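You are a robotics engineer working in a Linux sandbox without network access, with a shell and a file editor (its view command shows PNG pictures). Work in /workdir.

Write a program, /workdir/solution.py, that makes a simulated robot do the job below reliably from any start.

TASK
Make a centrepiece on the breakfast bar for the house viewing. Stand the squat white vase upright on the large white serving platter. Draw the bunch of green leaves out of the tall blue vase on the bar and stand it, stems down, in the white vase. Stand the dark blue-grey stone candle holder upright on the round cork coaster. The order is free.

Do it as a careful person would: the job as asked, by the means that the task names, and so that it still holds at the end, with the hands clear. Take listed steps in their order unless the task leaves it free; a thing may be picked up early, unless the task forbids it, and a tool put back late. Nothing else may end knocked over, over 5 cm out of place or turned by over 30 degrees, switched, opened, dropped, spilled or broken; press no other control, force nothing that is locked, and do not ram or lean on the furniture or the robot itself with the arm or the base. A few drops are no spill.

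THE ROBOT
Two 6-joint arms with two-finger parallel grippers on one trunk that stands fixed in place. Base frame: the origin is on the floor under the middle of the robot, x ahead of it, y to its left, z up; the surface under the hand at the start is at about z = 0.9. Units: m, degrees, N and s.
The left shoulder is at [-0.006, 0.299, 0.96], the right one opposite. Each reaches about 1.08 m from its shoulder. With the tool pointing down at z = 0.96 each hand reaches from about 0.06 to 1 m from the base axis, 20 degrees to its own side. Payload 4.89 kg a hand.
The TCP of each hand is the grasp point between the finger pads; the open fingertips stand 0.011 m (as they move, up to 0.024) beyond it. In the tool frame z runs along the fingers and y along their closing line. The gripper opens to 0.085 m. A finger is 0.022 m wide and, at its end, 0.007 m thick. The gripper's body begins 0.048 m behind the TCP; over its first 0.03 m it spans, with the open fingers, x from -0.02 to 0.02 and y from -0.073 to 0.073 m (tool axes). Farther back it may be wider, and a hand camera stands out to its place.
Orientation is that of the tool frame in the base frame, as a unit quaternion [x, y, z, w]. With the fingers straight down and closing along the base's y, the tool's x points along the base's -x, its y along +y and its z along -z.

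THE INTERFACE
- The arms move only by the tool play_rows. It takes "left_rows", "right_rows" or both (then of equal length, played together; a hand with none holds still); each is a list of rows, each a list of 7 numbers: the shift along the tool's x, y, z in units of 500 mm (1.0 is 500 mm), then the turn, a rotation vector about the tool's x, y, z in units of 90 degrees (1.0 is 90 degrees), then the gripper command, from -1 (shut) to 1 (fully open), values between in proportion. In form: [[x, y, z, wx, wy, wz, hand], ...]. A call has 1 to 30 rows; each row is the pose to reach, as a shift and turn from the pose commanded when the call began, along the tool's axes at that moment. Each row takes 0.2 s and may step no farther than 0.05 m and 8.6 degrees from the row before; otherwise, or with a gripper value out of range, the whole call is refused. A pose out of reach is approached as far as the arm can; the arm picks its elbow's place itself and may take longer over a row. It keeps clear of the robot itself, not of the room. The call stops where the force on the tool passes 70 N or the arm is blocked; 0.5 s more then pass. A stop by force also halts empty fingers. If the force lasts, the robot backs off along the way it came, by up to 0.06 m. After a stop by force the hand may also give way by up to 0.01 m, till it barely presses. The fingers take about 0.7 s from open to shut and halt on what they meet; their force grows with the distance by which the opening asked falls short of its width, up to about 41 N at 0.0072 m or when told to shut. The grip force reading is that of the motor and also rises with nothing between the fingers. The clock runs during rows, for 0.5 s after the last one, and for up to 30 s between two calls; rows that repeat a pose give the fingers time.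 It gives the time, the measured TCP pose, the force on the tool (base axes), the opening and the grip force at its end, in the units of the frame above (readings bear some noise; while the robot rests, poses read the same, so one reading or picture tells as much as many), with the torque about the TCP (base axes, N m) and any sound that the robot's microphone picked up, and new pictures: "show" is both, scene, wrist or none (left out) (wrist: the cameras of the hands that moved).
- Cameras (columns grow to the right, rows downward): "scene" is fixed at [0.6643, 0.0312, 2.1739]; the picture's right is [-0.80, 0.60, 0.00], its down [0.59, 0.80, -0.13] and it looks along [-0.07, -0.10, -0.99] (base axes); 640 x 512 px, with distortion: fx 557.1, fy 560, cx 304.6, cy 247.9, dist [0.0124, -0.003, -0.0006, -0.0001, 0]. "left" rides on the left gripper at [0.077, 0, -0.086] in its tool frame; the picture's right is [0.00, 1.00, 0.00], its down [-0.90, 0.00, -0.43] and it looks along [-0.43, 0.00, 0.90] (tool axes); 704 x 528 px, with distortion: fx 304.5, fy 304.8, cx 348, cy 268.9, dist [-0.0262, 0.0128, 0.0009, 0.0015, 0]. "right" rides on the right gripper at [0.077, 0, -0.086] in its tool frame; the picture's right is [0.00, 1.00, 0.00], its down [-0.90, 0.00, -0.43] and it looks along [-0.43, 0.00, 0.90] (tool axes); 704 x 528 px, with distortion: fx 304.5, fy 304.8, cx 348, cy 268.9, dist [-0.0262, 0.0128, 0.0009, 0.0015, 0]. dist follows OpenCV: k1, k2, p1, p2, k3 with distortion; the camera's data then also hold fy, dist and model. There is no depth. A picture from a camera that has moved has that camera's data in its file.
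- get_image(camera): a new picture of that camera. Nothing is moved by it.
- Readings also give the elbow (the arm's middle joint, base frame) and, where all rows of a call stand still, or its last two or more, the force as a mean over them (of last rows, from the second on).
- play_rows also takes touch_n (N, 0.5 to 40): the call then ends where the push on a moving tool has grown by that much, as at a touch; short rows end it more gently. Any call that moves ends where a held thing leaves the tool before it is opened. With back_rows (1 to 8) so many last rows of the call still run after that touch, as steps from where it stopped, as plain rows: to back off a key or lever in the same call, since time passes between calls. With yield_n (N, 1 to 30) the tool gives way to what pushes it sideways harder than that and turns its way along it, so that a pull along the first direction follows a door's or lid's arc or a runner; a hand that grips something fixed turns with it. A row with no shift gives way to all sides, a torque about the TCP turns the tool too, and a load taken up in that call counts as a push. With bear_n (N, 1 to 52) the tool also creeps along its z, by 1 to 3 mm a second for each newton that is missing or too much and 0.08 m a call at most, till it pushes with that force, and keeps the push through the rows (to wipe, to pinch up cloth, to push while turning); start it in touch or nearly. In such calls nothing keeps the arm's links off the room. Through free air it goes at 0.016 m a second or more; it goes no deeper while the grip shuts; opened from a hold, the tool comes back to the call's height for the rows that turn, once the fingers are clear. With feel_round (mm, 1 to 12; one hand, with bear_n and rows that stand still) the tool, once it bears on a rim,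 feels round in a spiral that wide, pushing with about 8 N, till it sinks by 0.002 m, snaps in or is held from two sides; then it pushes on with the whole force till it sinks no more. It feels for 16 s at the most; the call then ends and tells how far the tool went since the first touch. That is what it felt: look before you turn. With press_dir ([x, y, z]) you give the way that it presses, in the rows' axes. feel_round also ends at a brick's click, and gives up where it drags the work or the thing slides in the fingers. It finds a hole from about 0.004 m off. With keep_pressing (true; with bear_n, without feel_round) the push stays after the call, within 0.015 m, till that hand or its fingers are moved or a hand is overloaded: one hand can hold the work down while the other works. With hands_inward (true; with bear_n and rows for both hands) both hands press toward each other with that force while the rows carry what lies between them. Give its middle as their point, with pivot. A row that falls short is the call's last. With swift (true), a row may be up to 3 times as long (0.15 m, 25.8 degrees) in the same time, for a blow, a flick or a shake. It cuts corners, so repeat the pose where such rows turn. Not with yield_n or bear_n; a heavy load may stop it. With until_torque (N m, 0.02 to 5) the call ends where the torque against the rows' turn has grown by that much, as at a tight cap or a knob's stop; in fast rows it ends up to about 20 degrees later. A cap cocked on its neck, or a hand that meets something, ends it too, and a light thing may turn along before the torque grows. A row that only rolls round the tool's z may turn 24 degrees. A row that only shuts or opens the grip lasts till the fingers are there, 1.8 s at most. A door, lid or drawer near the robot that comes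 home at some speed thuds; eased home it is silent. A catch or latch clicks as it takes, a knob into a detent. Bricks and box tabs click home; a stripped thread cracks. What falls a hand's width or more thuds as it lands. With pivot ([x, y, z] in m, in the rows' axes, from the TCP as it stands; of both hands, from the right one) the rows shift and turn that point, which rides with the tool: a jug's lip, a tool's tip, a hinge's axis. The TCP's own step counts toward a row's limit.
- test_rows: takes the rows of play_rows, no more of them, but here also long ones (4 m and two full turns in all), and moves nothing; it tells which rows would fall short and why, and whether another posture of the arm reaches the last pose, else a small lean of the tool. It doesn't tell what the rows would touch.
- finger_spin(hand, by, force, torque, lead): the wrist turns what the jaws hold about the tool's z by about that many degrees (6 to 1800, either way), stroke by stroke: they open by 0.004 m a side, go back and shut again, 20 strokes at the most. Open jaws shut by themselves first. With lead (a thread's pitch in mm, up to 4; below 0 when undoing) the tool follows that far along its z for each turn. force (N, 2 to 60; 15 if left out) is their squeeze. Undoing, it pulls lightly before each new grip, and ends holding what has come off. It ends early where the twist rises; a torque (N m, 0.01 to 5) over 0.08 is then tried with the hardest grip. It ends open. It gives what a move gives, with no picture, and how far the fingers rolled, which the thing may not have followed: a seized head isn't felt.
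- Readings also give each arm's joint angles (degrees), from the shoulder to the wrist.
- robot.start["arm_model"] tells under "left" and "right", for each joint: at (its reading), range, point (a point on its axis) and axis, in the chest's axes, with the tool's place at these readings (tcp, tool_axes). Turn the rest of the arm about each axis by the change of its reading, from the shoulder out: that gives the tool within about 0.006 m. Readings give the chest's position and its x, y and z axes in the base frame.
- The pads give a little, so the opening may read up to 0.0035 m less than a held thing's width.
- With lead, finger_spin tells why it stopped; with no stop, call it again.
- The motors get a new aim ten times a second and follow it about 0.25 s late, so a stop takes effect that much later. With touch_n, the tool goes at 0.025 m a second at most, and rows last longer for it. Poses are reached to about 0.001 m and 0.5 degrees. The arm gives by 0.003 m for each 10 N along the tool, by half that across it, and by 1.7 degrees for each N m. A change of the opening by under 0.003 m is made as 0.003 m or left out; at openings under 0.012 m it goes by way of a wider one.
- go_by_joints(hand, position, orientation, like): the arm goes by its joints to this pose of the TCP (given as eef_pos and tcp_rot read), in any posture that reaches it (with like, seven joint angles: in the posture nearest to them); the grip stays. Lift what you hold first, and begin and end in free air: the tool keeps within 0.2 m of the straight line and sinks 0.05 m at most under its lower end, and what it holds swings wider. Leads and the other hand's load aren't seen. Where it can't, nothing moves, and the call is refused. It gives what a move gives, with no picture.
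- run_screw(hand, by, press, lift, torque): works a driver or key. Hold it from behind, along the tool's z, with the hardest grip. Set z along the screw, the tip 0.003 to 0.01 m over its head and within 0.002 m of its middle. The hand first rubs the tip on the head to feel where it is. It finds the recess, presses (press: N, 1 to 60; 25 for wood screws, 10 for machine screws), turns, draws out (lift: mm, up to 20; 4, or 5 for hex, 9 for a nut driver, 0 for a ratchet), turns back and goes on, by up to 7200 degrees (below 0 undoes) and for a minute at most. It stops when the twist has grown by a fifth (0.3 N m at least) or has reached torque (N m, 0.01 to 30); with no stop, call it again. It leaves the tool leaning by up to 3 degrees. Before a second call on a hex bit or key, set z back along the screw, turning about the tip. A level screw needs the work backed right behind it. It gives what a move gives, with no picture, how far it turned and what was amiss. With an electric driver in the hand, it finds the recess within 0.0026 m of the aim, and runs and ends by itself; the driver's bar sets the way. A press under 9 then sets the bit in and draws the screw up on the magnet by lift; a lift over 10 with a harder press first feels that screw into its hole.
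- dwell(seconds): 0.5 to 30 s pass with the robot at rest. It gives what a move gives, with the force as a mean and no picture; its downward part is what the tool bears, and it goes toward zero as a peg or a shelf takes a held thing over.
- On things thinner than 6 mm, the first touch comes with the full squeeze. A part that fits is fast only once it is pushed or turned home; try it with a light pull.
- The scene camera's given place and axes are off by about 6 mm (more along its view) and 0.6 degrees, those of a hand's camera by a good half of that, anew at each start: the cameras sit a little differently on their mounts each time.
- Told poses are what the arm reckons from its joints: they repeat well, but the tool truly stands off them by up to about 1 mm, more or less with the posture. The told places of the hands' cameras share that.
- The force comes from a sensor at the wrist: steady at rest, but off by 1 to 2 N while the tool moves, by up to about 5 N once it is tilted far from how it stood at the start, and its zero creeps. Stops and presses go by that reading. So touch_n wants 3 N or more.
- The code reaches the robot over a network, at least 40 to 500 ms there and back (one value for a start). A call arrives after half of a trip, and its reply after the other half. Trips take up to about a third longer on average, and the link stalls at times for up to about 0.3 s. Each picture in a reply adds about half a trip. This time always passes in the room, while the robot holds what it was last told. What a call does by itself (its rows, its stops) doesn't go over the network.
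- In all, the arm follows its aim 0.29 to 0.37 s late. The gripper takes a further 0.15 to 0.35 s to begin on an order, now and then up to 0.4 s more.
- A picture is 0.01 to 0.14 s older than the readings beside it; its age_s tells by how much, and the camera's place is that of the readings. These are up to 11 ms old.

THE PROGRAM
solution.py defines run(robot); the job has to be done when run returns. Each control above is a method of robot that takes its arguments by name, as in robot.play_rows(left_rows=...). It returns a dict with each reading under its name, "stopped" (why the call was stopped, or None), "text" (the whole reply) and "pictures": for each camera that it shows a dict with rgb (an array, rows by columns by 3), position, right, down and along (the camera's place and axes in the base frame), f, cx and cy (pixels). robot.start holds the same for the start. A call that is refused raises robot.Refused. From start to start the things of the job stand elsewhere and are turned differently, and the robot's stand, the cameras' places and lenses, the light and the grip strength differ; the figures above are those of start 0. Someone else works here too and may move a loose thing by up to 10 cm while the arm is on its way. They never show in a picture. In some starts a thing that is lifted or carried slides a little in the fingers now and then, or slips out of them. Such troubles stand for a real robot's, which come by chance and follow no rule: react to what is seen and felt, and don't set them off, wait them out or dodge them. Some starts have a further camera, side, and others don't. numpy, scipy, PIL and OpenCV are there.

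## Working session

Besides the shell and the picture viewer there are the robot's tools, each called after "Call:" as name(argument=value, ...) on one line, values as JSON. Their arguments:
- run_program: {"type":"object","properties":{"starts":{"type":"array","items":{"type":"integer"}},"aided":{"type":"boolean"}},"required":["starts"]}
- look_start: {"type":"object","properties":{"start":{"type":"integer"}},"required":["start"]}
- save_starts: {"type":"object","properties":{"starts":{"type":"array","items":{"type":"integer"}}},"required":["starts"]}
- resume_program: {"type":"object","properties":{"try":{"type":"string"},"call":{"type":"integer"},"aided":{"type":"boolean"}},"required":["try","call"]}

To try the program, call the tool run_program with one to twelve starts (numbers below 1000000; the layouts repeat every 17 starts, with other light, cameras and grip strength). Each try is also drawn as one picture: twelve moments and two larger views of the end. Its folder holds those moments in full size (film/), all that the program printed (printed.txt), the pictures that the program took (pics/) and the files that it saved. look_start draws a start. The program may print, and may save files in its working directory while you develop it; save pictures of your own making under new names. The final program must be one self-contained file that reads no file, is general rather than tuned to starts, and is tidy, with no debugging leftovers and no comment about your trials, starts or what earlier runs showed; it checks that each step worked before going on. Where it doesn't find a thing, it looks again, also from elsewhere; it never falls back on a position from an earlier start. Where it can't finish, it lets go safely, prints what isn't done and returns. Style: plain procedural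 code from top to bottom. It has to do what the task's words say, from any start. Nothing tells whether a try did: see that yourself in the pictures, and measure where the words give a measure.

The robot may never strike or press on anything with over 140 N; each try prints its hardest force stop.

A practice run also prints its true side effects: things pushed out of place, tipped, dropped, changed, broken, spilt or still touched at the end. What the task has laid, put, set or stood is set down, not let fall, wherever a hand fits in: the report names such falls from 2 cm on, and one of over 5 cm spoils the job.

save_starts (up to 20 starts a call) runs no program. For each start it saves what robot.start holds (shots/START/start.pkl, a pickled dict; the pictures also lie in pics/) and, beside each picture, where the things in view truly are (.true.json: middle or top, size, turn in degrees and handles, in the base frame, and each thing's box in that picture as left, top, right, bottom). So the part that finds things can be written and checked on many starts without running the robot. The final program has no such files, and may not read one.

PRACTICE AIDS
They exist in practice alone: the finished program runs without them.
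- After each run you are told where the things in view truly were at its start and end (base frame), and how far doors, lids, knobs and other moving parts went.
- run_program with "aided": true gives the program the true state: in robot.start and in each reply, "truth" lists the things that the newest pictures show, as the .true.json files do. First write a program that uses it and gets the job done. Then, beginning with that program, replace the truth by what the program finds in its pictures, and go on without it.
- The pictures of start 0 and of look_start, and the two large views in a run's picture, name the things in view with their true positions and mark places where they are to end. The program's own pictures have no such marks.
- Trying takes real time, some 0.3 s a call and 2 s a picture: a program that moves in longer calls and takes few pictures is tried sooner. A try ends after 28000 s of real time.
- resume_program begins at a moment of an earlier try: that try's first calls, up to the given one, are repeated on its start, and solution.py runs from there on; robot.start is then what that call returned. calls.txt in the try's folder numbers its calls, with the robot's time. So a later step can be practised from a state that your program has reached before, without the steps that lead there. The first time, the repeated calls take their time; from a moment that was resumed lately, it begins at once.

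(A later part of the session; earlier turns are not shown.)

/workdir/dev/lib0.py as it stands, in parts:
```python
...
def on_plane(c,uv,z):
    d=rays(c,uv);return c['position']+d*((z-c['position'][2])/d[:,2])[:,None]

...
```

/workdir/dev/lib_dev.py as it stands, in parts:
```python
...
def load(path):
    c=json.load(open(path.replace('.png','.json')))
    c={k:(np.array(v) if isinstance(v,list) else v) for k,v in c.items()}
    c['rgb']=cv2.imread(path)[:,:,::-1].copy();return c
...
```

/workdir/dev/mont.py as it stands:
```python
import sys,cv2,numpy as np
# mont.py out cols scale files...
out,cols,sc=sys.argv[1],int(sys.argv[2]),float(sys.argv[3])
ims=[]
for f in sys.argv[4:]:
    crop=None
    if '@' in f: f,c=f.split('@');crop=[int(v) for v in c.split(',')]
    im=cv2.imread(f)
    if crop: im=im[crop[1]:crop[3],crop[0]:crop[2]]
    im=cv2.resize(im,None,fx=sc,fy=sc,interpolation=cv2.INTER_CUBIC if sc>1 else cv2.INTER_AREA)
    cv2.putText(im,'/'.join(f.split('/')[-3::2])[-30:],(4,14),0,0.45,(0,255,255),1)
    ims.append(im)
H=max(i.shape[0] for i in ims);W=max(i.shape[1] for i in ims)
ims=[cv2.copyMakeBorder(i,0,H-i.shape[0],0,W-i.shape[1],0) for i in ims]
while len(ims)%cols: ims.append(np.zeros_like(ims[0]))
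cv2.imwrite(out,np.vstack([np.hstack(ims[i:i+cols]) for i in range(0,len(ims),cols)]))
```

```bash
cd /workdir && for d in $(ls -d runs/* | tail -6); do echo $d; grep -v left $d/printed.txt | sed 's/stop stopped.*/STOP/; s/stop None \[\]//' | cut -c1-200; done
```

```text
runs/004_start1
1 -30 0 1.141
goj [ 2.04747563e+01  1.01263429e+01  1.00401876e+02  2.05161199e+01
 -1.40479693e+02  3.95464015e-03]
8.2 right [0.6363, -0.2607, 1.1408] F [0.8, 1.1, -0.9] T [0.14, -0.21, -0.28] w 0.0851 0.1 q [20.5, 10.1, 0.0, 100.6, 20.9, -140.5, -0.1] 
9.2 right [0.6803, -0.2862, 1.1409] F [0.0, 1.6, -0.9] T [0.11, -0.21, -0.26] w 0.0851 0.1 q [15.8, 13.1, 0.0, 96.9, 20.1, -135.9, 0.0] 
      [('leaf bunch', [0.75, -0.32, 1.092], -90.0, 1), ('tall vase', [0.758, -0.331, 1.013], -90.0, 0)]
13.0 right [0.7399, -0.3204, 1.1403] F [-0.5, 2.1, -1.1] T [0.12, -0.24, -0.2] w 0.0851 0.1 q [10.2, 17.9, 0.0, 90.4, 17.9, -130.2, 0.3] STOP
short 0.020975059808498345
      [('leaf bunch', [0.75, -0.326, 1.094], -73.0, 10), ('tall vase', [0.758, -0.331, 1.013], -90.0, 0)]
15.5 right [0.7394, -0.3201, 1.1408] F [-0.3, 2.4, -1.5] T [0.1, -0.26, -0.29] w 0.0626 25.3 q [10.2, 17.8, 0.0, 90.5, 17.9, -130.1, 0.0] 
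      [('leaf bunch', [0.751, -0.331, 1.105], -76.0, 9), ('tall vase', [0.759, -0.332, 1.014], -90.0, 1)]
17.1 right [0.7401, -0.3207, 1.1913] F [0.7, 1.2, -2.4] T [0.09, -0.27, -0.29] w 0.0626 24.8 q [10.1, 16.0, 0.0, 85.5, 11.7, -130.0, -0.3] 
19.9 right [0.7192, -0.32, 1.3898] F [1.1, 1.6, -2.8] T [0.05, -0.3, -0.37] w 0.0619 22.7 q [10.8, 15.0, 0.0, 57.3, -17.5, -131.1, -0.2] 
      [('leaf bunch', [0.732, -0.33, 1.355], -76.0, 6), ('tall vase', [0.758, -0.331, 1.013], -90.0, 0)]
runs/004_start2
2 -10 0 1.141
goj [ 3.24760578e+00  2.06463691e+00  1.09448359e+02  2.15146240e+01
 -1.03252060e+02 -2.40007248e-03]
7.6 right [0.6704, -0.3069, 1.1407] F [0.6, -1.5, 0.9] T [0.01, 0.05, 0.14] w 0.0853 0.1 q [3.2, 2.1, 0.0, 109.5, 21.6, -103.3, 0.2] 
8.7 right [0.7195, -0.315, 1.1413] F [0.5, -1.3, 1.4] T [0.01, 0.15, 0.1] w 0.0853 0.0 q [1.8, 8.0, 0.0, 102.7, 20.5, -101.8, -0.2] 
      [('leaf bunch', [0.8, -0.32, 1.092], -90.0, 1), ('tall vase', [0.808, -0.331, 1.013], -90.0, 0)]
12.0 right [0.7744, -0.325, 1.1394] F [0.5, -1.6, -0.1] T [-0.01, 0.05, 0.2] w 0.0853 0.5 q [0.4, 14.6, 0.0, 94.8, 19.2, -100.4, -0.2] STOP
short 0.034131429567211845
      [('leaf bunch', [0.8, -0.32, 1.092], -91.0, 10), ('tall vase', [0.808, -0.331, 1.013], -90.0, 0)]
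15.0 right [0.7734, -0.3251, 1.1411] F [-2.3, -2.1, 1.0] T [-0.01, 0.05, 0.16] w 0.0512 29.7 q [0.3, 14.5, 0.0, 95.1, 19.8, -100.3, -0.2] 
      [('leaf bunch', [0.809, -0.324, 1.102], -90.0, 6), ('tall vase', [0.809, -0.331, 1.013], -90.0, 0)]
16.6 right [0.7734, -0.3247, 1.1907] F [-0.4, -1.7, -0.1] T [0.0, 0.07, 0.16] w 0.0512 29.2 q [0.4, 12.6, 0.0, 89.8, 12.6, -100.3, -0.2] 
19.5 right [0.754, -0.3266, 1.3912] F [0.5, -2.0, 0.0] T [0.0, 0.06, 0.19] w 0.0512 29.4 q [0.1, 10.9, 0.0, 62.3, -16.7, -100.1, 0.2] 
      [('leaf bunch', [0.79, -0.325, 1.353], -90.0, 6), ('tall vase', [0.808, -0.331, 1.013], -90.0, 0)]
runs/004_start3
3 15 0 1.141
goj [-2.57873035e+01 -8.93616874e+00  1.19698221e+02  2.07671142e+01
 -4.92159589e+01  2.20652871e-03]
7.1 right [0.6224, -0.367, 1.1404] F [2.1, 4.8, 0.9] T [-0.04, 0.14, -0.52] w 0.0851 0.0 q [-25.7, -9.0, 0.0, 119.8, 20.9, -49.5, 0.1] 
8.4 right [0.6715, -0.3541, 1.1413] F [1.9, 3.3, 0.9] T [-0.04, 0.12, -0.35] w 0.0851 0.3 q [-20.2, -1.6, 0.0, 113.0, 21.4, -54.9, 0.0] 
      [('leaf bunch', [0.75, -0.32, 1.092], -90.0, 1), ('tall vase', [0.758, -0.331, 1.013], -90.0, 0)]
11.4 right [0.7084, -0.3447, 1.1417] F [0.4, 3.3, 0.8] T [-0.04, 0.11, -0.41] w 0.0851 0.0 q [-17.3, 3.7, 0.0, 107.6, 21.2, -57.4, 0.0] STOP
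short 0.051455741901842295
      [('leaf bunch', [0.76, -0.321, 1.093], -100.0, 2), ('tall vase', [0.759, -0.33, 1.013], -90.0, 1)]
15.3 right [0.7066, -0.3442, 1.1412] F [-4.7, 3.9, 0.6] T [-0.06, 0.02, -0.25] w 0.0497 22.7 q [-17.3, 3.6, 0.0, 108.0, 21.9, -57.3, 0.0] 
      [('leaf bunch', [0.756, -0.324, 1.092], -101.0, 5), ('tall vase', [0.758, -0.331, 1.013], -90.0, 0)]
17.2 right [0.7054, -0.3442, 1.1906] F [-5.7, 3.0, -2.2] T [-0.15, 0.07, 0.14] w 0.0497 21.4 q [-17.5, 1.4, 0.0, 102.5, 13.6, -56.8, -0.2] 
21.1 right [0.689, -0.345, 1.3926] F [-1.3, 3.8, -0.6] T [-0.05, 0.07, -0.32] w 0.0403 20.5 q [-17.7, -0.6, 0.0, 74.6, -16.2, -57.7, 0.0] 
      [('leaf bunch', [0.718, -0.315, 1.341], -103.0, 26), ('tall vase', [0.758, -0.331, 1.013], -90.0, 0)]
runs/004_start4
4 35 0 1.141
goj [-3.16768759e+01  6.94994765e-01  1.10851801e+02  2.15401365e+01
 -2.33242088e+01 -5.78083147e-03]
6.0 right [0.6432, -0.3616, 1.1402] F [-0.5, -1.5, 3.7] T [-0.25, 0.43, 0.0] w 0.0852 0.0 q [-31.8, 0.7, 0.0, 111.1, 22.4, -23.1, 0.6] 
7.2 right [0.6843, -0.3324, 1.1413] F [-1.1, -1.8, 3.5] T [-0.23, 0.41, 0.02] w 0.0852 0.0 q [-25.0, 5.7, 0.0, 105.2, 20.2, -30.2, -0.7] 
      [('leaf bunch', [0.75, -0.27, 1.092], -90.0, 1), ('tall vase', [0.758, -0.281, 1.013], -90.0, 0)]
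10.8 right [0.7335, -0.2977, 1.1411] F [-1.0, -1.3, 3.1] T [-0.2, 0.39, -0.04] w 0.0852 0.1 q [-18.5, 12.0, 0.0, 98.1, 20.5, -36.2, 0.2] STOP
short 0.029647951572142738
      [('leaf bunch', [0.755, -0.278, 1.089], -102.0, 10), ('tall vase', [0.758, -0.281, 1.013], -90.0, 0)]
      [('leaf bunch', [0.759, -0.269, 1.108], -102.0, 5), ('tall vase', [0.758, -0.281, 1.013], -90.0, 0)]
14.3 right [0.7326, -0.2976, 1.1913] F [-3.0, -1.3, 1.5] T [-0.3, 0.28, 0.29] w 0.0504 43.4 q [-18.5, 10.0, 0.0, 92.9, 13.0, -36.1, -0.1] 
17.5 right [0.7132, -0.2986, 1.3906] F [-0.7, -1.6, 2.1] T [-0.19, 0.36, 0.02] w 0.0504 43.4 q [-19.2, 7.9, 0.0, 65.8, -16.5, -36.2, 0.3] 
      [('leaf bunch', [0.74, -0.27, 1.357], -103.0, 5), ('tall vase', [0.758, -0.281, 1.013], -90.0, 0)]
runs/004_start5
5 50 0 1.141
goj None
Traceback (most recent call last):
  File "solution.py", line 100, in run
    goj('right',c-0.14*R[:,2],R,[0,0,110,20,-90,0] if yaw<45 else [-30,20,90,200,10,0])
    ~~~^^^^^^^^^^^^^^^^^^^^^^^^^^^^^^^^^^^^^^^^^^^^^^^^^^^^^^^^^^^^^^^^^^^^^^^^^^^^^^^^
  File "solution.py", line 78, in goj
    S.last=S.robot.go_by_joints(hand=h,position=[float(v) for v in p],orientation=[float(v) for v in Rot.from_matrix(R).as_quat()],like=[float(v) for v in np.insert(q,2,0)])
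                                                                                                                                                           ~~~~~~~~~^^^^^^^
IndexError: index 2 is out of bounds for axis 0 with size 1
runs/004_start6
6 65 0 1.141
goj [-3.57633205e+01  3.44697831e+01  6.57212830e+01  1.01814054e+01
  1.07624751e+01 -2.03056555e-02]
5.6 right [0.7489, -0.4583, 1.1405] F [-0.6, -1.3, 2.8] T [-0.35, 0.21, -0.06] w 0.0853 0.0 q [-35.7, 34.5, 0.0, 65.7, 10.8, 11.0, 0.7] 
6.7 right [0.7703, -0.4126, 1.1416] F [0.2, -2.2, 3.5] T [-0.43, 0.23, 0.13] w 0.0853 0.1 q [-31.2, 34.4, 0.0, 65.7, 11.3, 5.9, 1.1] 
      [('leaf bunch', [0.795, -0.334, 1.092], -26.0, 1), ('tall vase', [0.808, -0.331, 1.013], -90.0, 0)]
10.4 right [0.7977, -0.3527, 1.1418] F [0.9, -3.7, 3.0] T [-0.31, 0.21, 0.07] w 0.0853 0.0 q [-25.3, 34.9, 0.0, 64.9, 14.7, 0.0, 4.8] STOP
short 0.024019847074624543
      [('leaf bunch', [0.799, -0.326, 1.094], -30.0, 5), ('tall vase', [0.808, -0.329, 1.014], -90.0, 1)]
13.2 right [0.796, -0.353, 1.1413] F [-4.0, -3.9, 3.4] T [-0.47, 0.08, 0.22] w 0.0616 38.5 q [-25.4, 35.0, 0.0, 64.9, 14.8, 0.5, 4.6] 
      [('leaf bunch', [0.801, -0.324, 1.102], -27.0, 6), ('tall vase', [0.808, -0.329, 1.014], -89.0, 1)]
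14.7 right [0.7951, -0.3526, 1.1906] F [-7.6, -2.8, -1.0] T [-0.38, -0.03, 0.33] w 0.0612 36.6 q [-25.4, 33.1, 0.0, 60.7, 13.4, 1.0, 9.6] 
17.6 right [0.7802, -0.3549, 1.3919] F [0.3, -1.6, 2.4] T [-0.41, 0.22, 0.1] w 0.0601 39.2 q [-26.2, 28.6, 0.0, 39.6, 8.7, 0.2, 31.1] 
      [('leaf bunch', [0.782, -0.329, 1.353], -28.0, 10), ('tall vase', [0.809, -0.331, 1.013], -89.0, 0)]
```

```bash
mkdir -p /workdir/dev/parts && cd /workdir && cat > dev/parts/a_head.py <<'E'
"""Make a centrepiece: white vase on the platter, candle holder on the coaster, leaves into the white vase."""
import cv2
import numpy as np
from scipy.spatial.transform import Rotation

BAR = 0.9
UP = np.array([0.0, 0.0, 1.0])
SIDE = {"left": 1, "right": -1}
OTHER = {"left": "right", "right": "left"}
UPPER_ARM, FOREARM, WRIST_OFFSET, WRIST_LINK, HAND_LINK = 0.425, 0.392, 0.134, 0.1, 0.242
CAMERA_IN_TOOL = np.array([0.077, 0.0, -0.086])

state = {}


class Trouble(Exception):
    """A step did not go as planned."""

E
cat > dev/parts/b_plan.py <<'E'

# ---------------------------------------------------------------- geometry and path planning

def norm(v):
    return np.linalg.norm(v, axis=-1)


def unit(v):
    v = np.asarray(v, float)
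    return v / np.maximum(norm(v), 1e-9)[..., None]


def heading(yaw):
    return np.array([np.cos(np.radians(yaw)), np.sin(np.radians(yaw)), 0.0])


def bearing(v):
    return np.degrees(np.arctan2(v[1], v[0]))


def spin(degrees):
    return Rotation.from_euler("z", degrees, degrees=True).as_matrix()


def tool_frame(yaw, pitch, camera_on_top=False):
    """Tool axes with the fingers pointing along yaw, pitch degrees below level, and closing level."""
    c, s = np.cos(np.radians(pitch)), np.sin(np.radians(pitch))
    z = c * heading(yaw) - s * UP
    x = (s * heading(yaw) + c * UP) * (1 if camera_on_top else -1)
    return np.column_stack([x, np.cross(z, x), z])


def sample_path(poses, step, turn):
    """Positions and orientations along straight legs through the poses, the first one included."""
    places, frames = [poses[0][0][None]], [poses[0][1][None]]
    for (p0, r0), (p1, r1) in zip(poses, poses[1:]):
        twist = Rotation.from_matrix(r0.T @ r1).as_rotvec()
        count = int(max(1, np.ceil(norm(p1 - p0) / step), np.ceil(np.degrees(norm(twist)) / turn)))
        t = np.arange(1, count + 1)[:, None] / count
        places.append(p0 + t * (p1 - p0))
        frames.append(r0 @ Rotation.from_rotvec(t * twist).as_matrix())
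    return np.concatenate(places), np.concatenate(frames)


def solve_arm(hand, places, frames, flipped):
    """Joint angles, their least margin to a limit or singularity (degrees) and balls that cover the arm."""
    side, base = SIDE[hand], state["shoulder"][hand]
    x, z = frames[:, :, 0], frames[:, :, 2]
    wrist = places - HAND_LINK * z
    out = wrist - base
    radius = np.maximum(norm(out[:, :2]), WRIST_OFFSET + 1e-6)
    swing = np.arctan2(out[:, 1], out[:, 0]) + side * np.arcsin(WRIST_OFFSET / radius)
    ahead = np.column_stack([np.cos(swing), np.sin(swing), 0 * swing])
    across = np.cross(UP, ahead)
    inward = -side * across
    sign = -1 if flipped else 1
    link = sign * unit(np.cross(z, across))
    knuckle = wrist - WRIST_LINK * link
    r, h = np.sum((knuckle - base) * ahead, 1), knuckle[:, 2] - base[2]
    bend = np.arccos(np.clip((r * r + h * h - UPPER_ARM ** 2 - FOREARM ** 2) / (2 * UPPER_ARM * FOREARM), -1, 1))
    lean = np.arctan2(r, h) - np.arctan2(FOREARM * np.sin(bend), UPPER_ARM + FOREARM * np.cos(bend))
    nod = (lean + bend - np.arctan2(-link[:, 2], np.sum(link * ahead, 1)) + 1.33) % (2 * np.pi) - 1.33
    wag = sign * np.arccos(np.clip(np.sum(z * inward, 1), -1, 1))
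    roll = side * np.arctan2(np.sum(np.cross(link, x) * z, 1), -np.sum(link * x, 1))
    q = np.degrees(np.column_stack([-side * swing, lean, bend, nod, wag, roll]))
    low = [-120, -60, 12, -63, -165 if flipped else 14, -172]
    high = [120, 100, 150, 270, -14 if flipped else 165, 172]
    margin = np.minimum(np.minimum(q - low, high - q).min(1), (radius - 0.18) * 500)
    elbow = base + UPPER_ARM * (np.sin(lean)[:, None] * ahead + np.cos(lean)[:, None] * UP)
    fore_end = knuckle - (WRIST_OFFSET - 0.007) * inward
    balls = [(base + t * (elbow - base) + 0.138 * inward, 0.06) for t in (0.2, 0.4, 0.6, 0.8, 1.0)]
    balls += [(elbow + t * (fore_end - elbow), 0.06 if t in (0, 1) else 0.048) for t in (0, 0.2, 0.4, 0.6, 0.8, 1)]
    balls += [((fore_end + knuckle) / 2, 0.045), (knuckle - 0.015 * link, 0.055), ((knuckle + wrist) / 2, 0.045)]
    balls += [(wrist + along * z, size) for along, size in ((-0.015, 0.055), (0.05, 0.047), (0.1, 0.047), (0.14, 0.045))]
    return q, margin, np.stack([b[0] for b in balls], 1), np.array([b[1] for b in balls])


HAND_BALLS = np.array(
    [[0, s * y, z, r] for s in (-1, 1)
     for y, z, r in ((0.046, 0.003, 0.011), (0.048, -0.018, 0.013), (0.054, -0.04, 0.02), (0.05, -0.068, 0.025))]
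    + [[0, 0, -0.073, 0.025], [0.082, 0, -0.096, 0.027], [0.05, 0, -0.11, 0.02], [-0.052, 0, -0.105, 0.022]])


def hand_balls(places, frames, load=None):
    balls = HAND_BALLS if load is None else np.vstack([HAND_BALLS, load])
    return places[:, None] + np.einsum("nij,bj->nbi", frames, balls[:, :3]), balls[:, 3]


def gap_to_room(centres, radii, posts):
    """Least distance of the balls from upright cylinders (x, y, radius, bottom, top) and from the wall."""
    flat = norm(centres[..., None, :2] - posts[:, :2]) - posts[:, 2]
    high = np.maximum(posts[:, 3] - centres[..., None, 2], centres[..., None, 2] - posts[:, 4])
    gaps = (np.hypot(np.maximum(flat, 0), np.maximum(high, 0)) + np.minimum(np.maximum(flat, high), 0)).min(-1)
    beyond = (centres[..., :2] - state["wall corner"]) * [-1, 1]
    wall = norm(np.maximum(beyond, 0)) + np.minimum(beyond.max(-1), 0)
    return (np.minimum(gaps, wall) - radii).min()


def clearance(hand, poses, posts, load=None, flipped=None):
    """How far arm, hand and load stay from everything along the poses (-1 if out of reach), and the joint margin."""
    places, frames = sample_path(poses, 0.025, 6)
    q, margin, arm, arm_radii = solve_arm(hand, places, frames, is_flipped(hand) if flipped is None else flipped)
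    if margin.min() < 0 or np.abs(np.diff(q, axis=0)).max(initial=0) > 35:
        return -1.0, -1.0
    tool, tool_radii = hand_balls(places, frames, load)
    centres, radii = np.concatenate([arm, tool], 1), np.concatenate([arm_radii, tool_radii])
    other, other_radii = whole_arm(OTHER[hand])
    own = len(arm_radii) + len(HAND_BALLS)
    return min(gap_to_room(centres, radii, posts),
               (centres[:, :own, 2] - radii[:own]).min() - BAR + 0.02,
               (norm(centres[:, :, None] - other) - radii[:, None] - other_radii).min() - 0.02,
               (norm(centres[:, 14:, None] - arm[:, None, :5]) - radii[14:, None] - arm_radii[:5]).min(),
               (norm(tool[:, :, None] - arm[:, None, 5:11]) - tool_radii[:, None] - arm_radii[5:11]).min() + 0.01,
               ), margin.min()


def whole_arm(hand):
    place, frame = pose(hand)
    _, _, arm, arm_radii = solve_arm(hand, place[None], frame[None], is_flipped(hand))
    tool, tool_radii = hand_balls(place[None], frame[None], state["load"][hand])
    return np.concatenate([arm[0], tool[0]]), np.concatenate([arm_radii, tool_radii])


def halfway(r0, r1, t=0.5):
    return r0 @ Rotation.from_rotvec(t * Rotation.from_matrix(r0.T @ r1).as_rotvec()).as_matrix()


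def find_route(hand, start, goal, posts, load=None, rises=(0, 0.08, 0.16, 0.26), want=0.03):
    """The shortest of some simple routes that keeps clear, as (poses, clearance); (None, -1) if there is none."""
    want = min([want] + [clearance(hand, [end], posts, load)[0] - 0.003 for end in (start, goal)])
    if want < -0.02:
        return None, -1.0
    middle = (start[0] + goal[0]) / 2
    detours = [np.zeros(3)] + [size * heading(yaw) for size in (0.07, 0.15, 0.25) for yaw in range(0, 360, 45)]
    best = None, -1.0
    for rise in rises:
        for detour in detours:
            for share in (0.5, 0.1, 0.9):
                via = middle + detour + rise * UP, halfway(start[1], goal[1], share)
                routes = [[start, via, goal]]
                if rise > 0:
                    ends = [(np.append(p[:2], max(p[2], via[0][2])), r) for p, r in (start, goal)]
                    routes.append([start, ends[0], via, ends[1], goal])
                for route in routes:
                    gap = clearance(hand, route, posts, load)[0]
                    if gap >= want:
                        return route, gap
                    if gap > best[1]:
                        best = route, gap
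    return best if best[1] > min(0.008, want - 0.004) else (None, -1.0)

E
cat > dev/parts/c_move.py <<'E'

# ---------------------------------------------------------------- moving

def pose(hand):
    now = state["now"]
    return np.array(now[hand + "_eef_pos"], float), Rotation.from_quat(now[hand + "_tcp_rot"]).as_matrix()


def is_flipped(hand):
    """Whether the wrist is in its second posture, the one that holds a level hand with the camera on top."""
    return state["now"][hand + "_joint angles"][5] < 0


def opening(hand):
    return state["now"][hand + "_width"]


def play(hand, poses, step=0.04, turn=7, **options):
    """Move through the poses, easing in and out. Returns why the move was stopped, or None."""
    places, frames = sample_path([pose(hand)] + poses, step / 4, turn / 4)
    last, marks = len(places) - 1, [0]
    while marks[-1] < last:
        marks.append(marks[-1] + min(4, len(marks) + 1, max(1, (last - marks[-1] + 1) // 2)))
    for first in range(0, len(marks) - 1, 30):
        p0, r0 = places[marks[first]], frames[marks[first]]
        part = marks[first + 1:first + 31]
        rows = np.column_stack([(places[part] - p0) @ r0 / 0.5,
                                Rotation.from_matrix(r0.T @ frames[part]).as_rotvec() / (np.pi / 2),
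                                np.full(len(part), state["grip"][hand])])
        state["now"] = state["robot"].play_rows(**{hand + "_rows": rows.tolist()}, **options)
        if state["now"]["stopped"]:
            return state["now"]["stopped"]
    return None


def move(hand, poses, **options):
    """Move through the poses and make sure that the hand got there."""
    stopped = play(hand, poses, **options)
    if stopped:
        raise Trouble(f"the {hand} hand was stopped: {stopped}")
    if norm(pose(hand)[0] - poses[-1][0]) > 0.01:
        raise Trouble(f"the {hand} hand fell short")


def set_grip(hand, *commands):
    state["grip"][hand] = commands[-1]
    state["now"] = state["robot"].play_rows(**{hand + "_rows": [[0, 0, 0, 0, 0, 0, c] for c in commands]})


def travel(hand, goal, posts):
    """Take the empty hand to a pose by a clear route."""
    route, _ = find_route(hand, pose(hand), goal, posts)
    if route is None:
        raise Trouble(f"no clear route for the {hand} hand")
    move(hand, route[1:])


def rest_pose(hand, flipped):
    place = np.array([0.42, 0.56 * SIDE[hand], 1.36]) if flipped else np.array([0.33, 0.56 * SIDE[hand], 1.33])
    return place, tool_frame(-35 * SIDE[hand], 0, True) if flipped else tool_frame(0, 90)

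E
cat > dev/t3.py <<'E'
import pickle
exec(''.join(open(f'dev/parts/{n}.py').read() for n in ['a_head','b_plan','c_move']))
d=pickle.load(open('shots/0/start.pkl','rb'))
state.update(now=d,shoulder={h:np.array(d['chest position'])+d['arm_model'][h]['point'][0] for h in SIDE},load={'left':None,'right':None})
for h in SIDE:
    p,R=pose(h);print(solve_arm(h,p[None],R[None],False)[:2],d[h+'_joint angles'])
print(solve_arm('right',np.array([[0.6704, -0.3069, 1.1407]]),tool_frame(-10,0,True)[None],True)[:2])
print(solve_arm('right',np.array([[0.6595, -0.019, 1.2011]]),tool_frame(27,30,True)[None],True)[:2])
np.set_printoptions(precision=0,suppress=True)
for p in [(0.42,-0.56,1.36),(0.45,-0.45,1.35),(0.48,-0.4,1.38),(0.5,-0.5,1.38)]:
  for y in (-35,-20,0,20): print(p,y,*solve_arm('right',np.array([p]),tool_frame(y,0,True)[None],True)[:2])
import lib0
c=d['pictures']['scene'];np.set_printoptions(precision=3);print(lib0.on_plane(c,(541,131),0.8))
E
python3 dev/t3.py
```

```text
(array([[28.86161192, -3.92267194, 71.91046328, 68.14332551, 89.95448841,
        28.51790005]]), array([56.07732806])) [28.9, -3.9, 0.0, 72.0, 68.2, 89.9, 28.6]
(array([[ 18.48480868, -14.68780991,  77.41948239,  62.8403882 ,
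         90.03622287,  18.3701828 ]]), array([45.31219009])) [18.5, -14.7, 0.0, 77.4, 62.9, 90.0, 18.4]
(array([[   3.21674592,    2.09926993,  109.43942502,   21.53869494,
        -103.21674592,   -0.        ]]), array([40.56057498]))
(array([[ 21.41831269,  21.80701549,  60.25846441, -38.05257447,
        -85.1680337 ,  -2.79748097]]), array([24.94742553]))
(0.42, -0.56, 1.36) -35 [[-56. -38. 103. -25. -69.  -0.]] [-9.]
(0.42, -0.56, 1.36) -20 [[-91. -43. 104. -29. -19.  -0.]] [-18.]
(0.42, -0.56, 1.36) 0 [[ -97.  -39.  133.  185.   -7. -180.]] [-8.]
(0.42, -0.56, 1.36) 20 [[ -90.  -22.  126.  194.  -20. -180.]] [-8.]
(0.45, -0.45, 1.35) -35 [[  -8.  -28.  101.  -17. -117.   -0.]] [20.]
(0.45, -0.45, 1.35) -20 [[-34. -37. 104. -23. -76.  -0.]] [-5.]
(0.45, -0.45, 1.35) 0 [[-74. -42. 106. -26. -16.  -0.]] [-14.]
(0.45, -0.45, 1.35) 20 [[ -77.  -35.  133.  189.   -7. -180.]] [-8.]
(0.48, -0.4, 1.38) -35 [[   6.  -19.   91.  -17. -131.   -0.]] [34.]
(0.48, -0.4, 1.38) -20 [[ -10.  -27.   96.  -21. -100.   -0.]] [19.]
(0.48, -0.4, 1.38) 0 [[-42. -34.  99. -25. -48.  -0.]] [-0.]
(0.48, -0.4, 1.38) 20 [[-59. -30.  97. -23. -11.  -0.]] [-3.]
(0.5, -0.5, 1.38) -35 [[ -19.  -22.   93.  -19. -106.   -0.]] [34.]
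(0.5, -0.5, 1.38) -20 [[-38. -28.  96. -22. -72.  -0.]] [16.]
(0.5, -0.5, 1.38) 0 [[-61. -28.  96. -22. -29.  -0.]] [15.]
(0.5, -0.5, 1.38) 20 [[-67. -19.  92. -18.  -3.  -0.]] [-11.]
[[-0.1    0.012  0.8  ]]
```

```bash
cd /workdir && python3 - <<'E'
s=open('dev/parts/b_plan.py').read()
a=s.index('def find_route');
s=s[:a]+'''def find_route(hand, start, goal, posts, load=None, rises=(0, 0.08, 0.16, 0.26), want=0.03):
    """The first of some simple routes that keeps clear, else the one that comes nearest to it, else None."""
    want = min([want] + [clearance(hand, [end], posts, load)[0] - 0.003 for end in (start, goal)])
    if want < -0.02:
        return None
    detours = [np.zeros(3)] + [size * heading(yaw) for size in (0.07, 0.15, 0.25) for yaw in range(0, 360, 45)]
    best, best_gap = None, min(0.008, want - 0.004)
    for rise in rises:
        ends = [(np.append(p[:2], max(start[0][2], goal[0][2]) + rise), r) for p, r in (start, goal)]
        for detour in detours:
            for along, turned in ((0.5, 0.5), (0, 0), (1, 1), (0.5, 0), (0.5, 1)):
                first, second = ends if rise else (start, goal)
                via = first[0] + along * (second[0] - first[0]) + detour, halfway(start[1], goal[1], turned)
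                for route in [[start, via, goal]] + [[start, first, via, second, goal]] * (rise > 0):
                    gap = clearance(hand, route, posts, load)[0]
                    if gap >= want:
                        return route
                    if gap > best_gap:
                        best, best_gap = route, gap
    return best

'''
open('dev/parts/b_plan.py','w').write(s)
s=open('dev/parts/c_move.py').read()
s=s.replace("route, _ = find_route","route = find_route")
a=s.index('def rest_pose')
s=s[:a]+'''def rest_pose(hand, flipped):
    if flipped:
        return np.array([0.5, 0.48 * SIDE[hand], 1.4]), tool_frame(25 * SIDE[hand], 0, True)
    return np.array([0.36, 0.52 * SIDE[hand], 1.36]), tool_frame(0, 90)


def change_posture(hand, flipped):
    place, frame = rest_pose(hand, flipped)
    q = solve_arm(hand, place[None], frame[None], flipped)[0][0]
    state["now"] = state["robot"].go_by_joints(hand=hand, position=place.tolist(), like=np.insert(q, 2, 0).tolist(),
                                               orientation=Rotation.from_matrix(frame).as_quat().tolist())

'''
open('dev/parts/c_move.py','w').write(s)
E
cat > dev/parts/x_aided.py <<'E'

NAMES={'vase':'squat vase','holder':'stone candle holder','platter':'serving platter','coaster':'coaster','bunch':'leaf bunch','tall':'tall vase'}
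POSTS={'vase':[(0.059,0,0.105),(0.045,0,0.12),(0.028,0,0.176)],'holder':[(0.038,0,0.124)],'platter':[(0.135,0,0.024)],'tall':[(0.05,0,0.226)],'coaster':[(0.05,0,0.006)]}
BALLS={'vase':[(0.055,0.055),(0.07,0.059),(0.15,0.029)],'holder':[(0.035,0.038),(0.09,0.036)]}
GRIP={'vase':0.16,'holder':0.097}
def see():
    r=state['robot'].get_image(camera='scene')
    for t in r['truth']:
        for k,n in NAMES.items():
            if t['name']==n and 'centre' in t: state['at'][k]=np.array(t['centre'][:2]+[t['foot_top_z'][0]]);state['t'][k]=t
def posts(*skip):
    out=[(-0.1,0,0.03,0,3)]
    for k,p in state['at'].items():
        if k in skip: continue
        if k=='bunch': out+=[(p[0],p[1],0.08,p[2]+0.22,p[2]+0.26),(p[0],p[1],0.11,p[2]+0.26,p[2]+0.37)]
        else: out+=[(p[0],p[1],r,p[2]+a,p[2]+b) for r,a,b in POSTS[k]]
    return np.array(out)
def back(ps,d): return ps[0]-d*ps[1][:,2],ps[1]
def raised(ps,d): return ps[0]+d*UP,ps[1]
def score(g,m): return min(g,0.04)/0.01+min(m,30)/10
def carry(name,target):
    see()
    at=state['at'];P=posts(name);P2=posts(name,target)
    options=[]
    for hand in ['left','right']:
        for pitch in (35,45,55,65):
            picks=[];puts=[]
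            for yaw in range(-180,180,10):
                g=(at[name]+GRIP[name]*UP,tool_frame(yaw,pitch))
                gap,m=clearance(hand,[back(g,0.12),g,raised(g,0.04)],P)
                if gap>0.004: picks.append((score(gap,m),yaw,g,gap))
                g=(np.append(at[target][:2],BAR+0.006+GRIP[name]),tool_frame(yaw,pitch))
                gap,m=clearance(hand,[raised(g,0.04),g,back(g,0.12)],P2)
                if gap>0.004: puts.append((score(gap,m),yaw,g,gap))
            for a in picks:
                for b in puts:
                    options.append((min(a[0],b[0])+0.3*(a[0]+b[0])-abs((a[1]-b[1]+180)%360-180)/100-abs(pitch-45)/30,hand,pitch,a,b))
    options.sort(key=lambda o:-o[0])
    for sc,hand,pitch,a,b in options[:20]:
        g,e=a[2],b[2]
        load=np.array([[*(g[1].T@((h-GRIP[name])*UP)),r] for h,r in BALLS[name]])
        route=find_route(hand,raised(g,0.04),raised(e,0.034),posts(name,'platter','coaster'),load)
        if route: break
    else: raise Trouble('no plan')
    log('plan',name,hand,pitch,a[1],round(a[3],3),b[1],round(b[3],3),[r[0].round(3) for r in route])
    travel(hand,back(g,0.12),posts())
    state['robot'].get_image(camera=hand)
    old=at[name].copy();see()
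    g=(at[name]+GRIP[name]*UP,g[1])
    move(hand,[back(g,0.12),back(g,0.06)],step=0.025,show='wrist')
    move(hand,[g],step=0.02,show='wrist')
    set_grip(hand,-1,-1)
    move(hand,[raised(g,0.04)],step=0.015,show='wrist')
    move(hand,route[1:],step=0.025,turn=5,show='wrist')
    see()
    e=(np.append(at[target][:2],e[0][2]),e[1])
    move(hand,[raised(e,0.02)],step=0.02,show='wrist')
    play(hand,[raised(e,-0.012)],step=0.01,touch_n=3)
    set_grip(hand,1,1)
    move(hand,[back(pose(hand),0.12)],step=0.025,show='wrist')
    see()
    travel(hand,rest_pose(hand,False),posts())
def run(robot):
    d=robot.start
    state.update(robot=robot,now=d,shoulder={h:np.array(d['chest position'])+d['arm_model'][h]['point'][0] for h in SIDE},load={'left':None,'right':None},grip={'left':1,'right':1},at={},t={})
    see()
    at=state['at']
    at['tall']=at['bunch']+[0.008,-0.011,-0.006]
    state['wall corner']=at['tall'][:2]+[0.077,0.156]
    try:
        travel('right',rest_pose('right',False),posts())
        carry('vase','platter')
        carry('holder','coaster')
        change_posture('right',True)
        R=tool_frame(-15,0,True);g=(at['tall']+0.241*UP,R)
        travel('right',back(g,0.17),posts())
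        see()
        move('right',[back(g,0.09)],show='wrist')
        play('right',[back(g,0.02)],touch_n=3)
        set_grip('right',-1,-1,-1)
        g=pose('right')
        move('right',[raised(g,0.03),(g[0]+[-0.02,0,0.15],R),(g[0]+[-0.02,0,0.26],R)],step=0.02,show='wrist')
        see()
        yaw=bearing(at['vase']-state['shoulder']['right'])-10
        R=tool_frame(yaw,0,True);e=(np.append(at['vase'][:2],1.36)-0.03*R[:,2],R)
        move('right',[(g[0]+[-0.1,0.05,0.26],g[1]),raised(e,0.04),e],step=0.025,turn=5,show='both')
        see()
    except Trouble as e: print('trouble',e);see()
E
cat > dev/parts/z_wrap.py <<'E'

import time as _time, pickle as _pickle
_LOG=open('log.txt','w')
def log(*a): print(*a,file=_LOG,flush=True)
class _Proxy:
    def __init__(s,r): s.r=r;s.start=r.start;s.Refused=r.Refused;s.n=0;s.t={};s.note(r.start)
    def note(s,r):
        for t in r.get('truth',[]):
            if 'centre' in t:
                v=(t['centre'],t['yaw'],t['tilt'])
                if s.t.get(t['name'])!=v: s.t[t['name']]=v;log('      true',t['name'],*v,t['foot_top_z'][0])
    def __getattr__(s,name):
        def f(**k):
            s.n+=1
            try: r=getattr(s.r,name)(**k)
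            except Exception as e: log(s.n,name,'EXC',e);raise
            h=k.get('hand') or ('left' if 'left_rows' in k else 'right' if 'right_rows' in k else None)
            if name=='get_image': log(s.n,name,k['camera'])
            elif h and h+'_eef_pos' in r:
                extra=[l for l in r['text'].split('\n') if not l.startswith(('left','right','time','chest'))]
                log(s.n,round(r['time_s'],1),name[:4],h,len(k.get(h+'_rows',[])),r[h+'_eef_pos'],'F',r[h+'_ft_force'],'w',r[h+'_width'],r[h+'_grip_force'],k.get('show',''),'touch' if 'touch_n' in k else '',' '.join(extra)[:200])
            else: log(s.n,name,r.get('text','')[:200])
            s.note(r)
            return r
        return f
_run=run
def run(robot):
    _run(_Proxy(robot))
    log('cpu',_time.process_time())
E
cd dev/parts && cat a_head.py b_plan.py c_move.py x_aided.py z_wrap.py > ../../solution.py
```

```text
(no output)
```

Call:
run_program(starts=[0,11], aided=true)

```text
start 0: the program ran to its end; ended at 69 s after 34 calls; force stops 0; side effects: none; picture: runs/005_start0/film.png
truly, at the start (base frame, m): stone candle holder middle [0.684, -0.322, 0.962], turned -68.0 degrees; coaster middle [0.418, 0.405, 0.903], turned -119.0 degrees; squat vase middle [0.924, -0.093, 0.988], turned 112.0 degrees; serving platter middle [0.677, -0.057, 0.912], turned -94.0 degrees; leaf bunch middle [0.75, -0.37, 1.092], turned -90.0 degrees; tealight middle [0.56, 0.24, 0.908], turned -90.0 degrees
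truly, at the end (base frame, m): stone candle holder middle [0.418, 0.404, 0.968], turned -110.0 degrees; coaster middle [0.418, 0.404, 0.903], turned -120.0 degrees; squat vase middle [0.678, -0.057, 0.993], turned 112.0 degrees; serving platter middle [0.677, -0.057, 0.912], turned -94.0 degrees; leaf bunch middle [0.75, -0.37, 1.092], turned -90.0 degrees; white vase top [0.678, -0.057, 0.911], turned 112.0 degrees; teaspoon middle [0.615, 0.51, 0.907], turned -82.0 degrees; tealight middle [0.56, 0.24, 0.908], turned -90.0 degrees; mug middle [0.73, 0.47, 0.947], turned -70.0 degrees; mug middle [0.72, 0.33, 0.947], turned -120.0 degrees
trouble the left hand was stopped: stopped in row 4 (left hand): the arm was blocked (upper arm on something outside); the commanded pose is now the measured one

start 11: the program ran to its end; ended at 58 s after 34 calls; force stops 0; side effects: none; picture: runs/005_start11/film.png
truly, at the start (base frame, m): stone candle holder middle [0.684, -0.322, 0.962], turned -68.0 degrees; coaster middle [0.414, 0.388, 0.903], turned 122.0 degrees; squat vase middle [0.768, -0.24, 0.988], turned -90.0 degrees; serving platter middle [0.699, 0.03, 0.912], turned -169.0 degrees; leaf bunch middle [0.75, -0.37, 1.092], turned -90.0 degrees; tealight middle [0.56, 0.24, 0.908], turned -90.0 degrees
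truly, at the end (base frame, m): stone candle holder middle [0.414, 0.388, 0.968], turned -90.0 degrees; coaster middle [0.414, 0.388, 0.903], turned 122.0 degrees; squat vase middle [0.721, 0.023, 0.993], turned -82.0 degrees; serving platter middle [0.699, 0.03, 0.912], turned -169.0 degrees; leaf bunch middle [0.75, -0.37, 1.092], turned -90.0 degrees; white vase top [0.721, 0.023, 0.911], turned -82.0 degrees; teaspoon middle [0.615, 0.51, 0.907], turned -82.0 degrees; tealight middle [0.56, 0.24, 0.908], turned -90.0 degrees; mug middle [0.73, 0.47, 0.947], turned -70.0 degrees; mug middle [0.72, 0.33, 0.947], turned -120.0 degrees
trouble the left hand was stopped: stopped in row 4 (left hand): the arm was blocked; the commanded pose is now the measured one
```

```bash
cd /workdir && for d in $(ls -d runs/* | tail -2 | head -1); do echo $d; ls $d; cat $(find $d -name log.txt) | cut -c1-220; done
```

```text
runs/005_start0
calls.txt
film
film.png
log.txt
pics
printed.txt
solution.py
      true stone candle holder [0.684, -0.322, 0.962] -68.0 0 0.9
      true coaster [0.418, 0.405, 0.903] -119.0 0 0.9
      true squat vase [0.924, -0.093, 0.988] 112.0 0 0.9
      true serving platter [0.677, -0.057, 0.912] -94.0 0 0.9
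      true leaf bunch [0.75, -0.37, 1.092] -90.0 1 0.906
      true tealight [0.56, 0.24, 0.908] -90.0 0 0.9
1 get_image scene
2 3.5 play right 11 [0.3599, -0.5199, 1.3603] F [-0.2, 0.8, -0.2] w 0.0851 0.0   
3 get_image scene
plan vase left 35 -30 0.067 -30 0.096 [array([ 0.924, -0.093,  1.1  ]), array([ 0.8  , -0.075,  1.1  ]), array([ 0.677, -0.057,  1.1  ])]
4 8.4 play left 15 [0.8388, -0.0432, 1.1282] F [2.1, 0.9, -0.2] w 0.0851 0.2   
      true tall vase [0.758, -0.381, 1.013] -90.0 0 0.9
      true mug [0.72, 0.33, 0.947] -120.0 0 0.9
5 get_image left
6 get_image scene
7 11.2 play left 5 [0.8816, -0.0683, 1.0957] F [1.8, 0.1, 0.4] w 0.0851 0.0 wrist  
8 13.5 play left 6 [0.9241, -0.0931, 1.0589] F [1.9, 1.1, -0.9] w 0.0851 0.1 wrist  
9 16.2 play left 2 [0.9239, -0.093, 1.0597] F [1.6, 0.7, -0.7] w 0.0551 40.6   
10 18.2 play left 5 [0.9246, -0.093, 1.0992] F [1.9, 1.5, -5.3] w 0.0551 40.6 wrist  
      true squat vase [0.925, -0.093, 1.028] 112.0 0 0.939
11 21.9 play left 13 [0.6765, -0.057, 1.1004] F [2.4, 0.4, -5.5] w 0.0551 40.5 wrist  
      true squat vase [0.677, -0.057, 1.029] 112.0 1 0.941
12 get_image scene
13 23.8 play left 2 [0.6774, -0.0571, 1.0862] F [2.2, 1.4, -4.0] w 0.0551 40.5 wrist  
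      true squat vase [0.678, -0.057, 1.015] 112.0 0 0.927
14 26.1 play left 6 [0.6772, -0.0563, 1.0642] F [2.5, 0.8, -2.5] w 0.0551 40.3  touch stopped in row 6 (left hand): the force on the tool changed by as much as was asked; the commanded pose now lies on the row's line, as
      true squat vase [0.678, -0.056, 0.993] 112.0 0 0.905
15 28.1 play left 2 [0.6771, -0.0564, 1.0641] F [2.1, 1.0, -0.4] w 0.0851 0.0   
      true squat vase [0.678, -0.057, 0.993] 112.0 0 0.905
16 30.4 play left 7 [0.5916, -0.0078, 1.1327] F [2.0, 1.2, -0.7] w 0.0851 0.1 wrist  
17 get_image scene
18 35.6 play left 18 [0.361, 0.5203, 1.361] F [0.1, 0.3, 0.4] w 0.0851 0.1   
19 get_image scene
plan holder left 35 -30 0.016 -70 0.084 [array([ 0.684, -0.322,  1.037]), array([0.502, 0.091, 1.037]), array([0.418, 0.405, 1.037])]
20 42.4 play left 24 [0.5957, -0.2731, 1.063] F [2.5, 1.0, 0.5] w 0.0851 0.0   
21 get_image left
22 get_image scene
23 45.1 play left 5 [0.6418, -0.2968, 1.0318] F [1.9, 1.1, -0.2] w 0.0851 0.1 wrist  
24 47.5 play left 6 [0.6839, -0.3222, 0.9969] F [2.3, 1.1, 0.3] w 0.0851 0.2 wrist  
25 50.3 play left 2 [0.6836, -0.3225, 0.9972] F [3.0, 1.2, 0.4] w 0.067 40.5   
      true stone candle holder [0.685, -0.322, 0.962] -68.0 0 0.9
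26 52.2 play left 5 [0.6847, -0.322, 1.0366] F [2.3, 1.1, -7.2] w 0.067 40.4 wrist  
      true stone candle holder [0.685, -0.322, 1.001] -68.0 1 0.939
27 59.3 play left 30 [0.4305, 0.3566, 1.0363] F [2.4, 2.2, -5.0] w 0.0662 37.7 wrist  
      true stone candle holder [0.43, 0.356, 1.002] -107.0 1 0.94
      true teaspoon [0.615, 0.51, 0.907] -82.0 0 0.9
      true mug [0.73, 0.47, 0.947] -70.0 0 0.9
28 61.2 play left 4 [0.4172, 0.4058, 1.0362] F [2.8, 1.4, -6.1] w 0.0662 38.3 wrist  
      true stone candle holder [0.417, 0.406, 1.002] -110.0 1 0.94
      true mug [0.72, 0.33, 0.947] -120.0 0 0.9
      true mug [0.73, 0.47, 0.947] -70.0 0 0.9
29 get_image scene
      true stone candle holder [0.417, 0.405, 1.002] -110.0 1 0.939
      true mug [0.72, 0.33, 0.947] -120.0 0 0.9
      true mug [0.73, 0.47, 0.947] -70.0 0 0.9
30 63.0 play left 2 [0.4176, 0.4045, 1.0226] F [2.4, 1.7, -4.8] w 0.0662 38.6 wrist  
      true stone candle holder [0.418, 0.404, 0.989] -110.0 1 0.926
      true mug [0.72, 0.33, 0.947] -120.0 0 0.9
      true mug [0.73, 0.47, 0.947] -70.0 0 0.9
31 65.2 play left 6 [0.4181, 0.4051, 1.0022] F [2.5, 1.7, -4.3] w 0.0662 38.6  touch stopped in row 5 (left hand): the force on the tool changed by as much as was asked; the commanded pose now lies on the row's line, as 
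      true stone candle holder [0.418, 0.404, 0.968] -110.0 1 0.906
      true coaster [0.418, 0.404, 0.903] -120.0 0 0.9
      true mug [0.72, 0.33, 0.947] -120.0 0 0.9
      true mug [0.73, 0.47, 0.947] -70.0 0 0.9
32 67.0 play left 2 [0.4182, 0.4052, 1.0022] F [2.2, 1.4, 0.5] w 0.0851 0.1   
      true stone candle holder [0.418, 0.404, 0.968] -110.0 0 0.906
      true mug [0.72, 0.33, 0.947] -120.0 0 0.9
      true mug [0.73, 0.47, 0.947] -70.0 0 0.9
33 68.6 play left 7 [0.4087, 0.4291, 1.0214] F [2.6, 2.2, 0.5] w 0.0851 0.1 wrist  the left upper arm leant on something, up to 47 N hardest press of base, trunk or arm so far: 40 N stops so far: 1 stopped in row 4 (left
      true mug [0.72, 0.33, 0.947] -120.0 0 0.9
34 get_image scene
      true mug [0.73, 0.47, 0.947] -70.0 0 0.9
      true mug [0.72, 0.33, 0.947] -120.0 0 0.9
cpu 2.001634291
```

```bash
cd /workdir && grep -v -e mug -e teaspoon runs/005_start11/log.txt | sed -n '7,28p;44,60p' | cut -c1-260; python3 dev/mont.py dev/m.png 3 0.9 runs/005_start0/film/11* $(ls runs/005_start0/pics/*scene.png | tail -1) $(ls runs/005_start11/pics/*scene.png | tail -1)
```

```text
1 get_image scene
2 3.0 play right 11 [0.3598, -0.5197, 1.3599] F [0.3, -0.1, -0.1] w 0.0851 0.1   
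3 get_image scene
plan vase left 35 -50 0.022 -50 0.099 [array([ 0.768, -0.24 ,  1.1  ]), array([ 0.734, -0.105,  1.1  ]), array([0.699, 0.03 , 1.1  ])]
4 7.0 play left 13 [0.7043, -0.1651, 1.1285] F [-0.1, 1.1, 0.0] w 0.0851 0.0   
      true tall vase [0.758, -0.381, 1.013] -90.0 0 0.9
5 get_image left
6 get_image scene
7 9.0 play left 5 [0.7369, -0.2027, 1.0943] F [0.7, 1.1, 0.1] w 0.0851 0.0 wrist  
8 10.8 play left 5 [0.7678, -0.2401, 1.0596] F [0.7, 1.4, 0.6] w 0.0851 0.0 wrist  
9 13.1 play left 2 [0.7678, -0.2397, 1.0599] F [-0.1, 1.8, 0.8] w 0.0553 30.1   
10 14.8 play left 5 [0.7676, -0.2401, 1.1005] F [0.6, 2.2, -4.8] w 0.0553 29.3 wrist  
      true squat vase [0.768, -0.24, 1.028] -90.0 0 0.94
11 18.4 play left 14 [0.6996, 0.0302, 1.0996] F [0.2, 0.9, -4.0] w 0.0553 30.0 wrist  
      true squat vase [0.699, 0.03, 1.028] -90.0 1 0.939
12 get_image scene
13 19.6 play left 2 [0.6992, 0.03, 1.0862] F [1.3, 1.8, -3.5] w 0.0553 30.2 wrist  
      true squat vase [0.699, 0.03, 1.014] -90.0 0 0.926
14 21.6 play left 6 [0.6991, 0.03, 1.0651] F [0.7, 1.3, -2.2] w 0.0553 29.1  touch stopped in row 5 (left hand): the force on the tool changed by as much as was asked; the commanded pose now lies on the row's line, as far along as the tool got
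      true squat vase [0.699, 0.03, 0.993] -90.0 0 0.905
15 23.5 play left 2 [0.6991, 0.03, 1.0651] F [0.6, 1.0, 0.4] w 0.0851 0.0   
16 25.6 play left 7 [0.6357, 0.1051, 1.1338] F [0.1, 1.4, 0.5] w 0.0851 0.0 wrist  
      true stone candle holder [0.714, -0.241, 1.002] -70.0 0 0.939
27 50.8 play left 30 [0.4171, 0.3831, 1.0336] F [0.9, 1.2, -5.9] w 0.0665 29.7 wrist  
      true stone candle holder [0.417, 0.383, 0.999] -90.0 0 0.937
28 51.8 play left 1 [0.4142, 0.3887, 1.0335] F [1.5, 0.4, -5.0] w 0.0665 29.4 wrist  
      true stone candle holder [0.415, 0.389, 0.999] -91.0 0 0.936
29 get_image scene
      true stone candle holder [0.415, 0.389, 0.998] -91.0 0 0.936
30 53.0 play left 2 [0.4146, 0.3878, 1.0227] F [1.2, 0.8, -4.6] w 0.0665 29.4 wrist  
      true stone candle holder [0.415, 0.388, 0.988] -90.0 0 0.926
31 54.9 play left 6 [0.4137, 0.3879, 1.0027] F [1.3, 1.1, -2.7] w 0.0665 29.4  touch stopped in row 5 (left hand): the force on the tool changed by as much as was asked; the commanded pose now lies on the row's line, as far along as the tool got
      true stone candle holder [0.414, 0.388, 0.968] -90.0 0 0.906
32 56.4 play left 2 [0.4137, 0.3879, 1.0028] F [0.3, 0.8, 0.5] w 0.0847 0.1   
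33 57.8 play left 7 [0.4039, 0.4143, 1.0234] F [0.7, 0.8, 0.8] w 0.0851 0.0 wrist  the left upper arm leant on something, up to 20 N stops so far: 1 stopped in row 4 (left hand): the arm was blocked; the commanded pose is now the measured one
34 get_image scene
cpu 1.998868076
```

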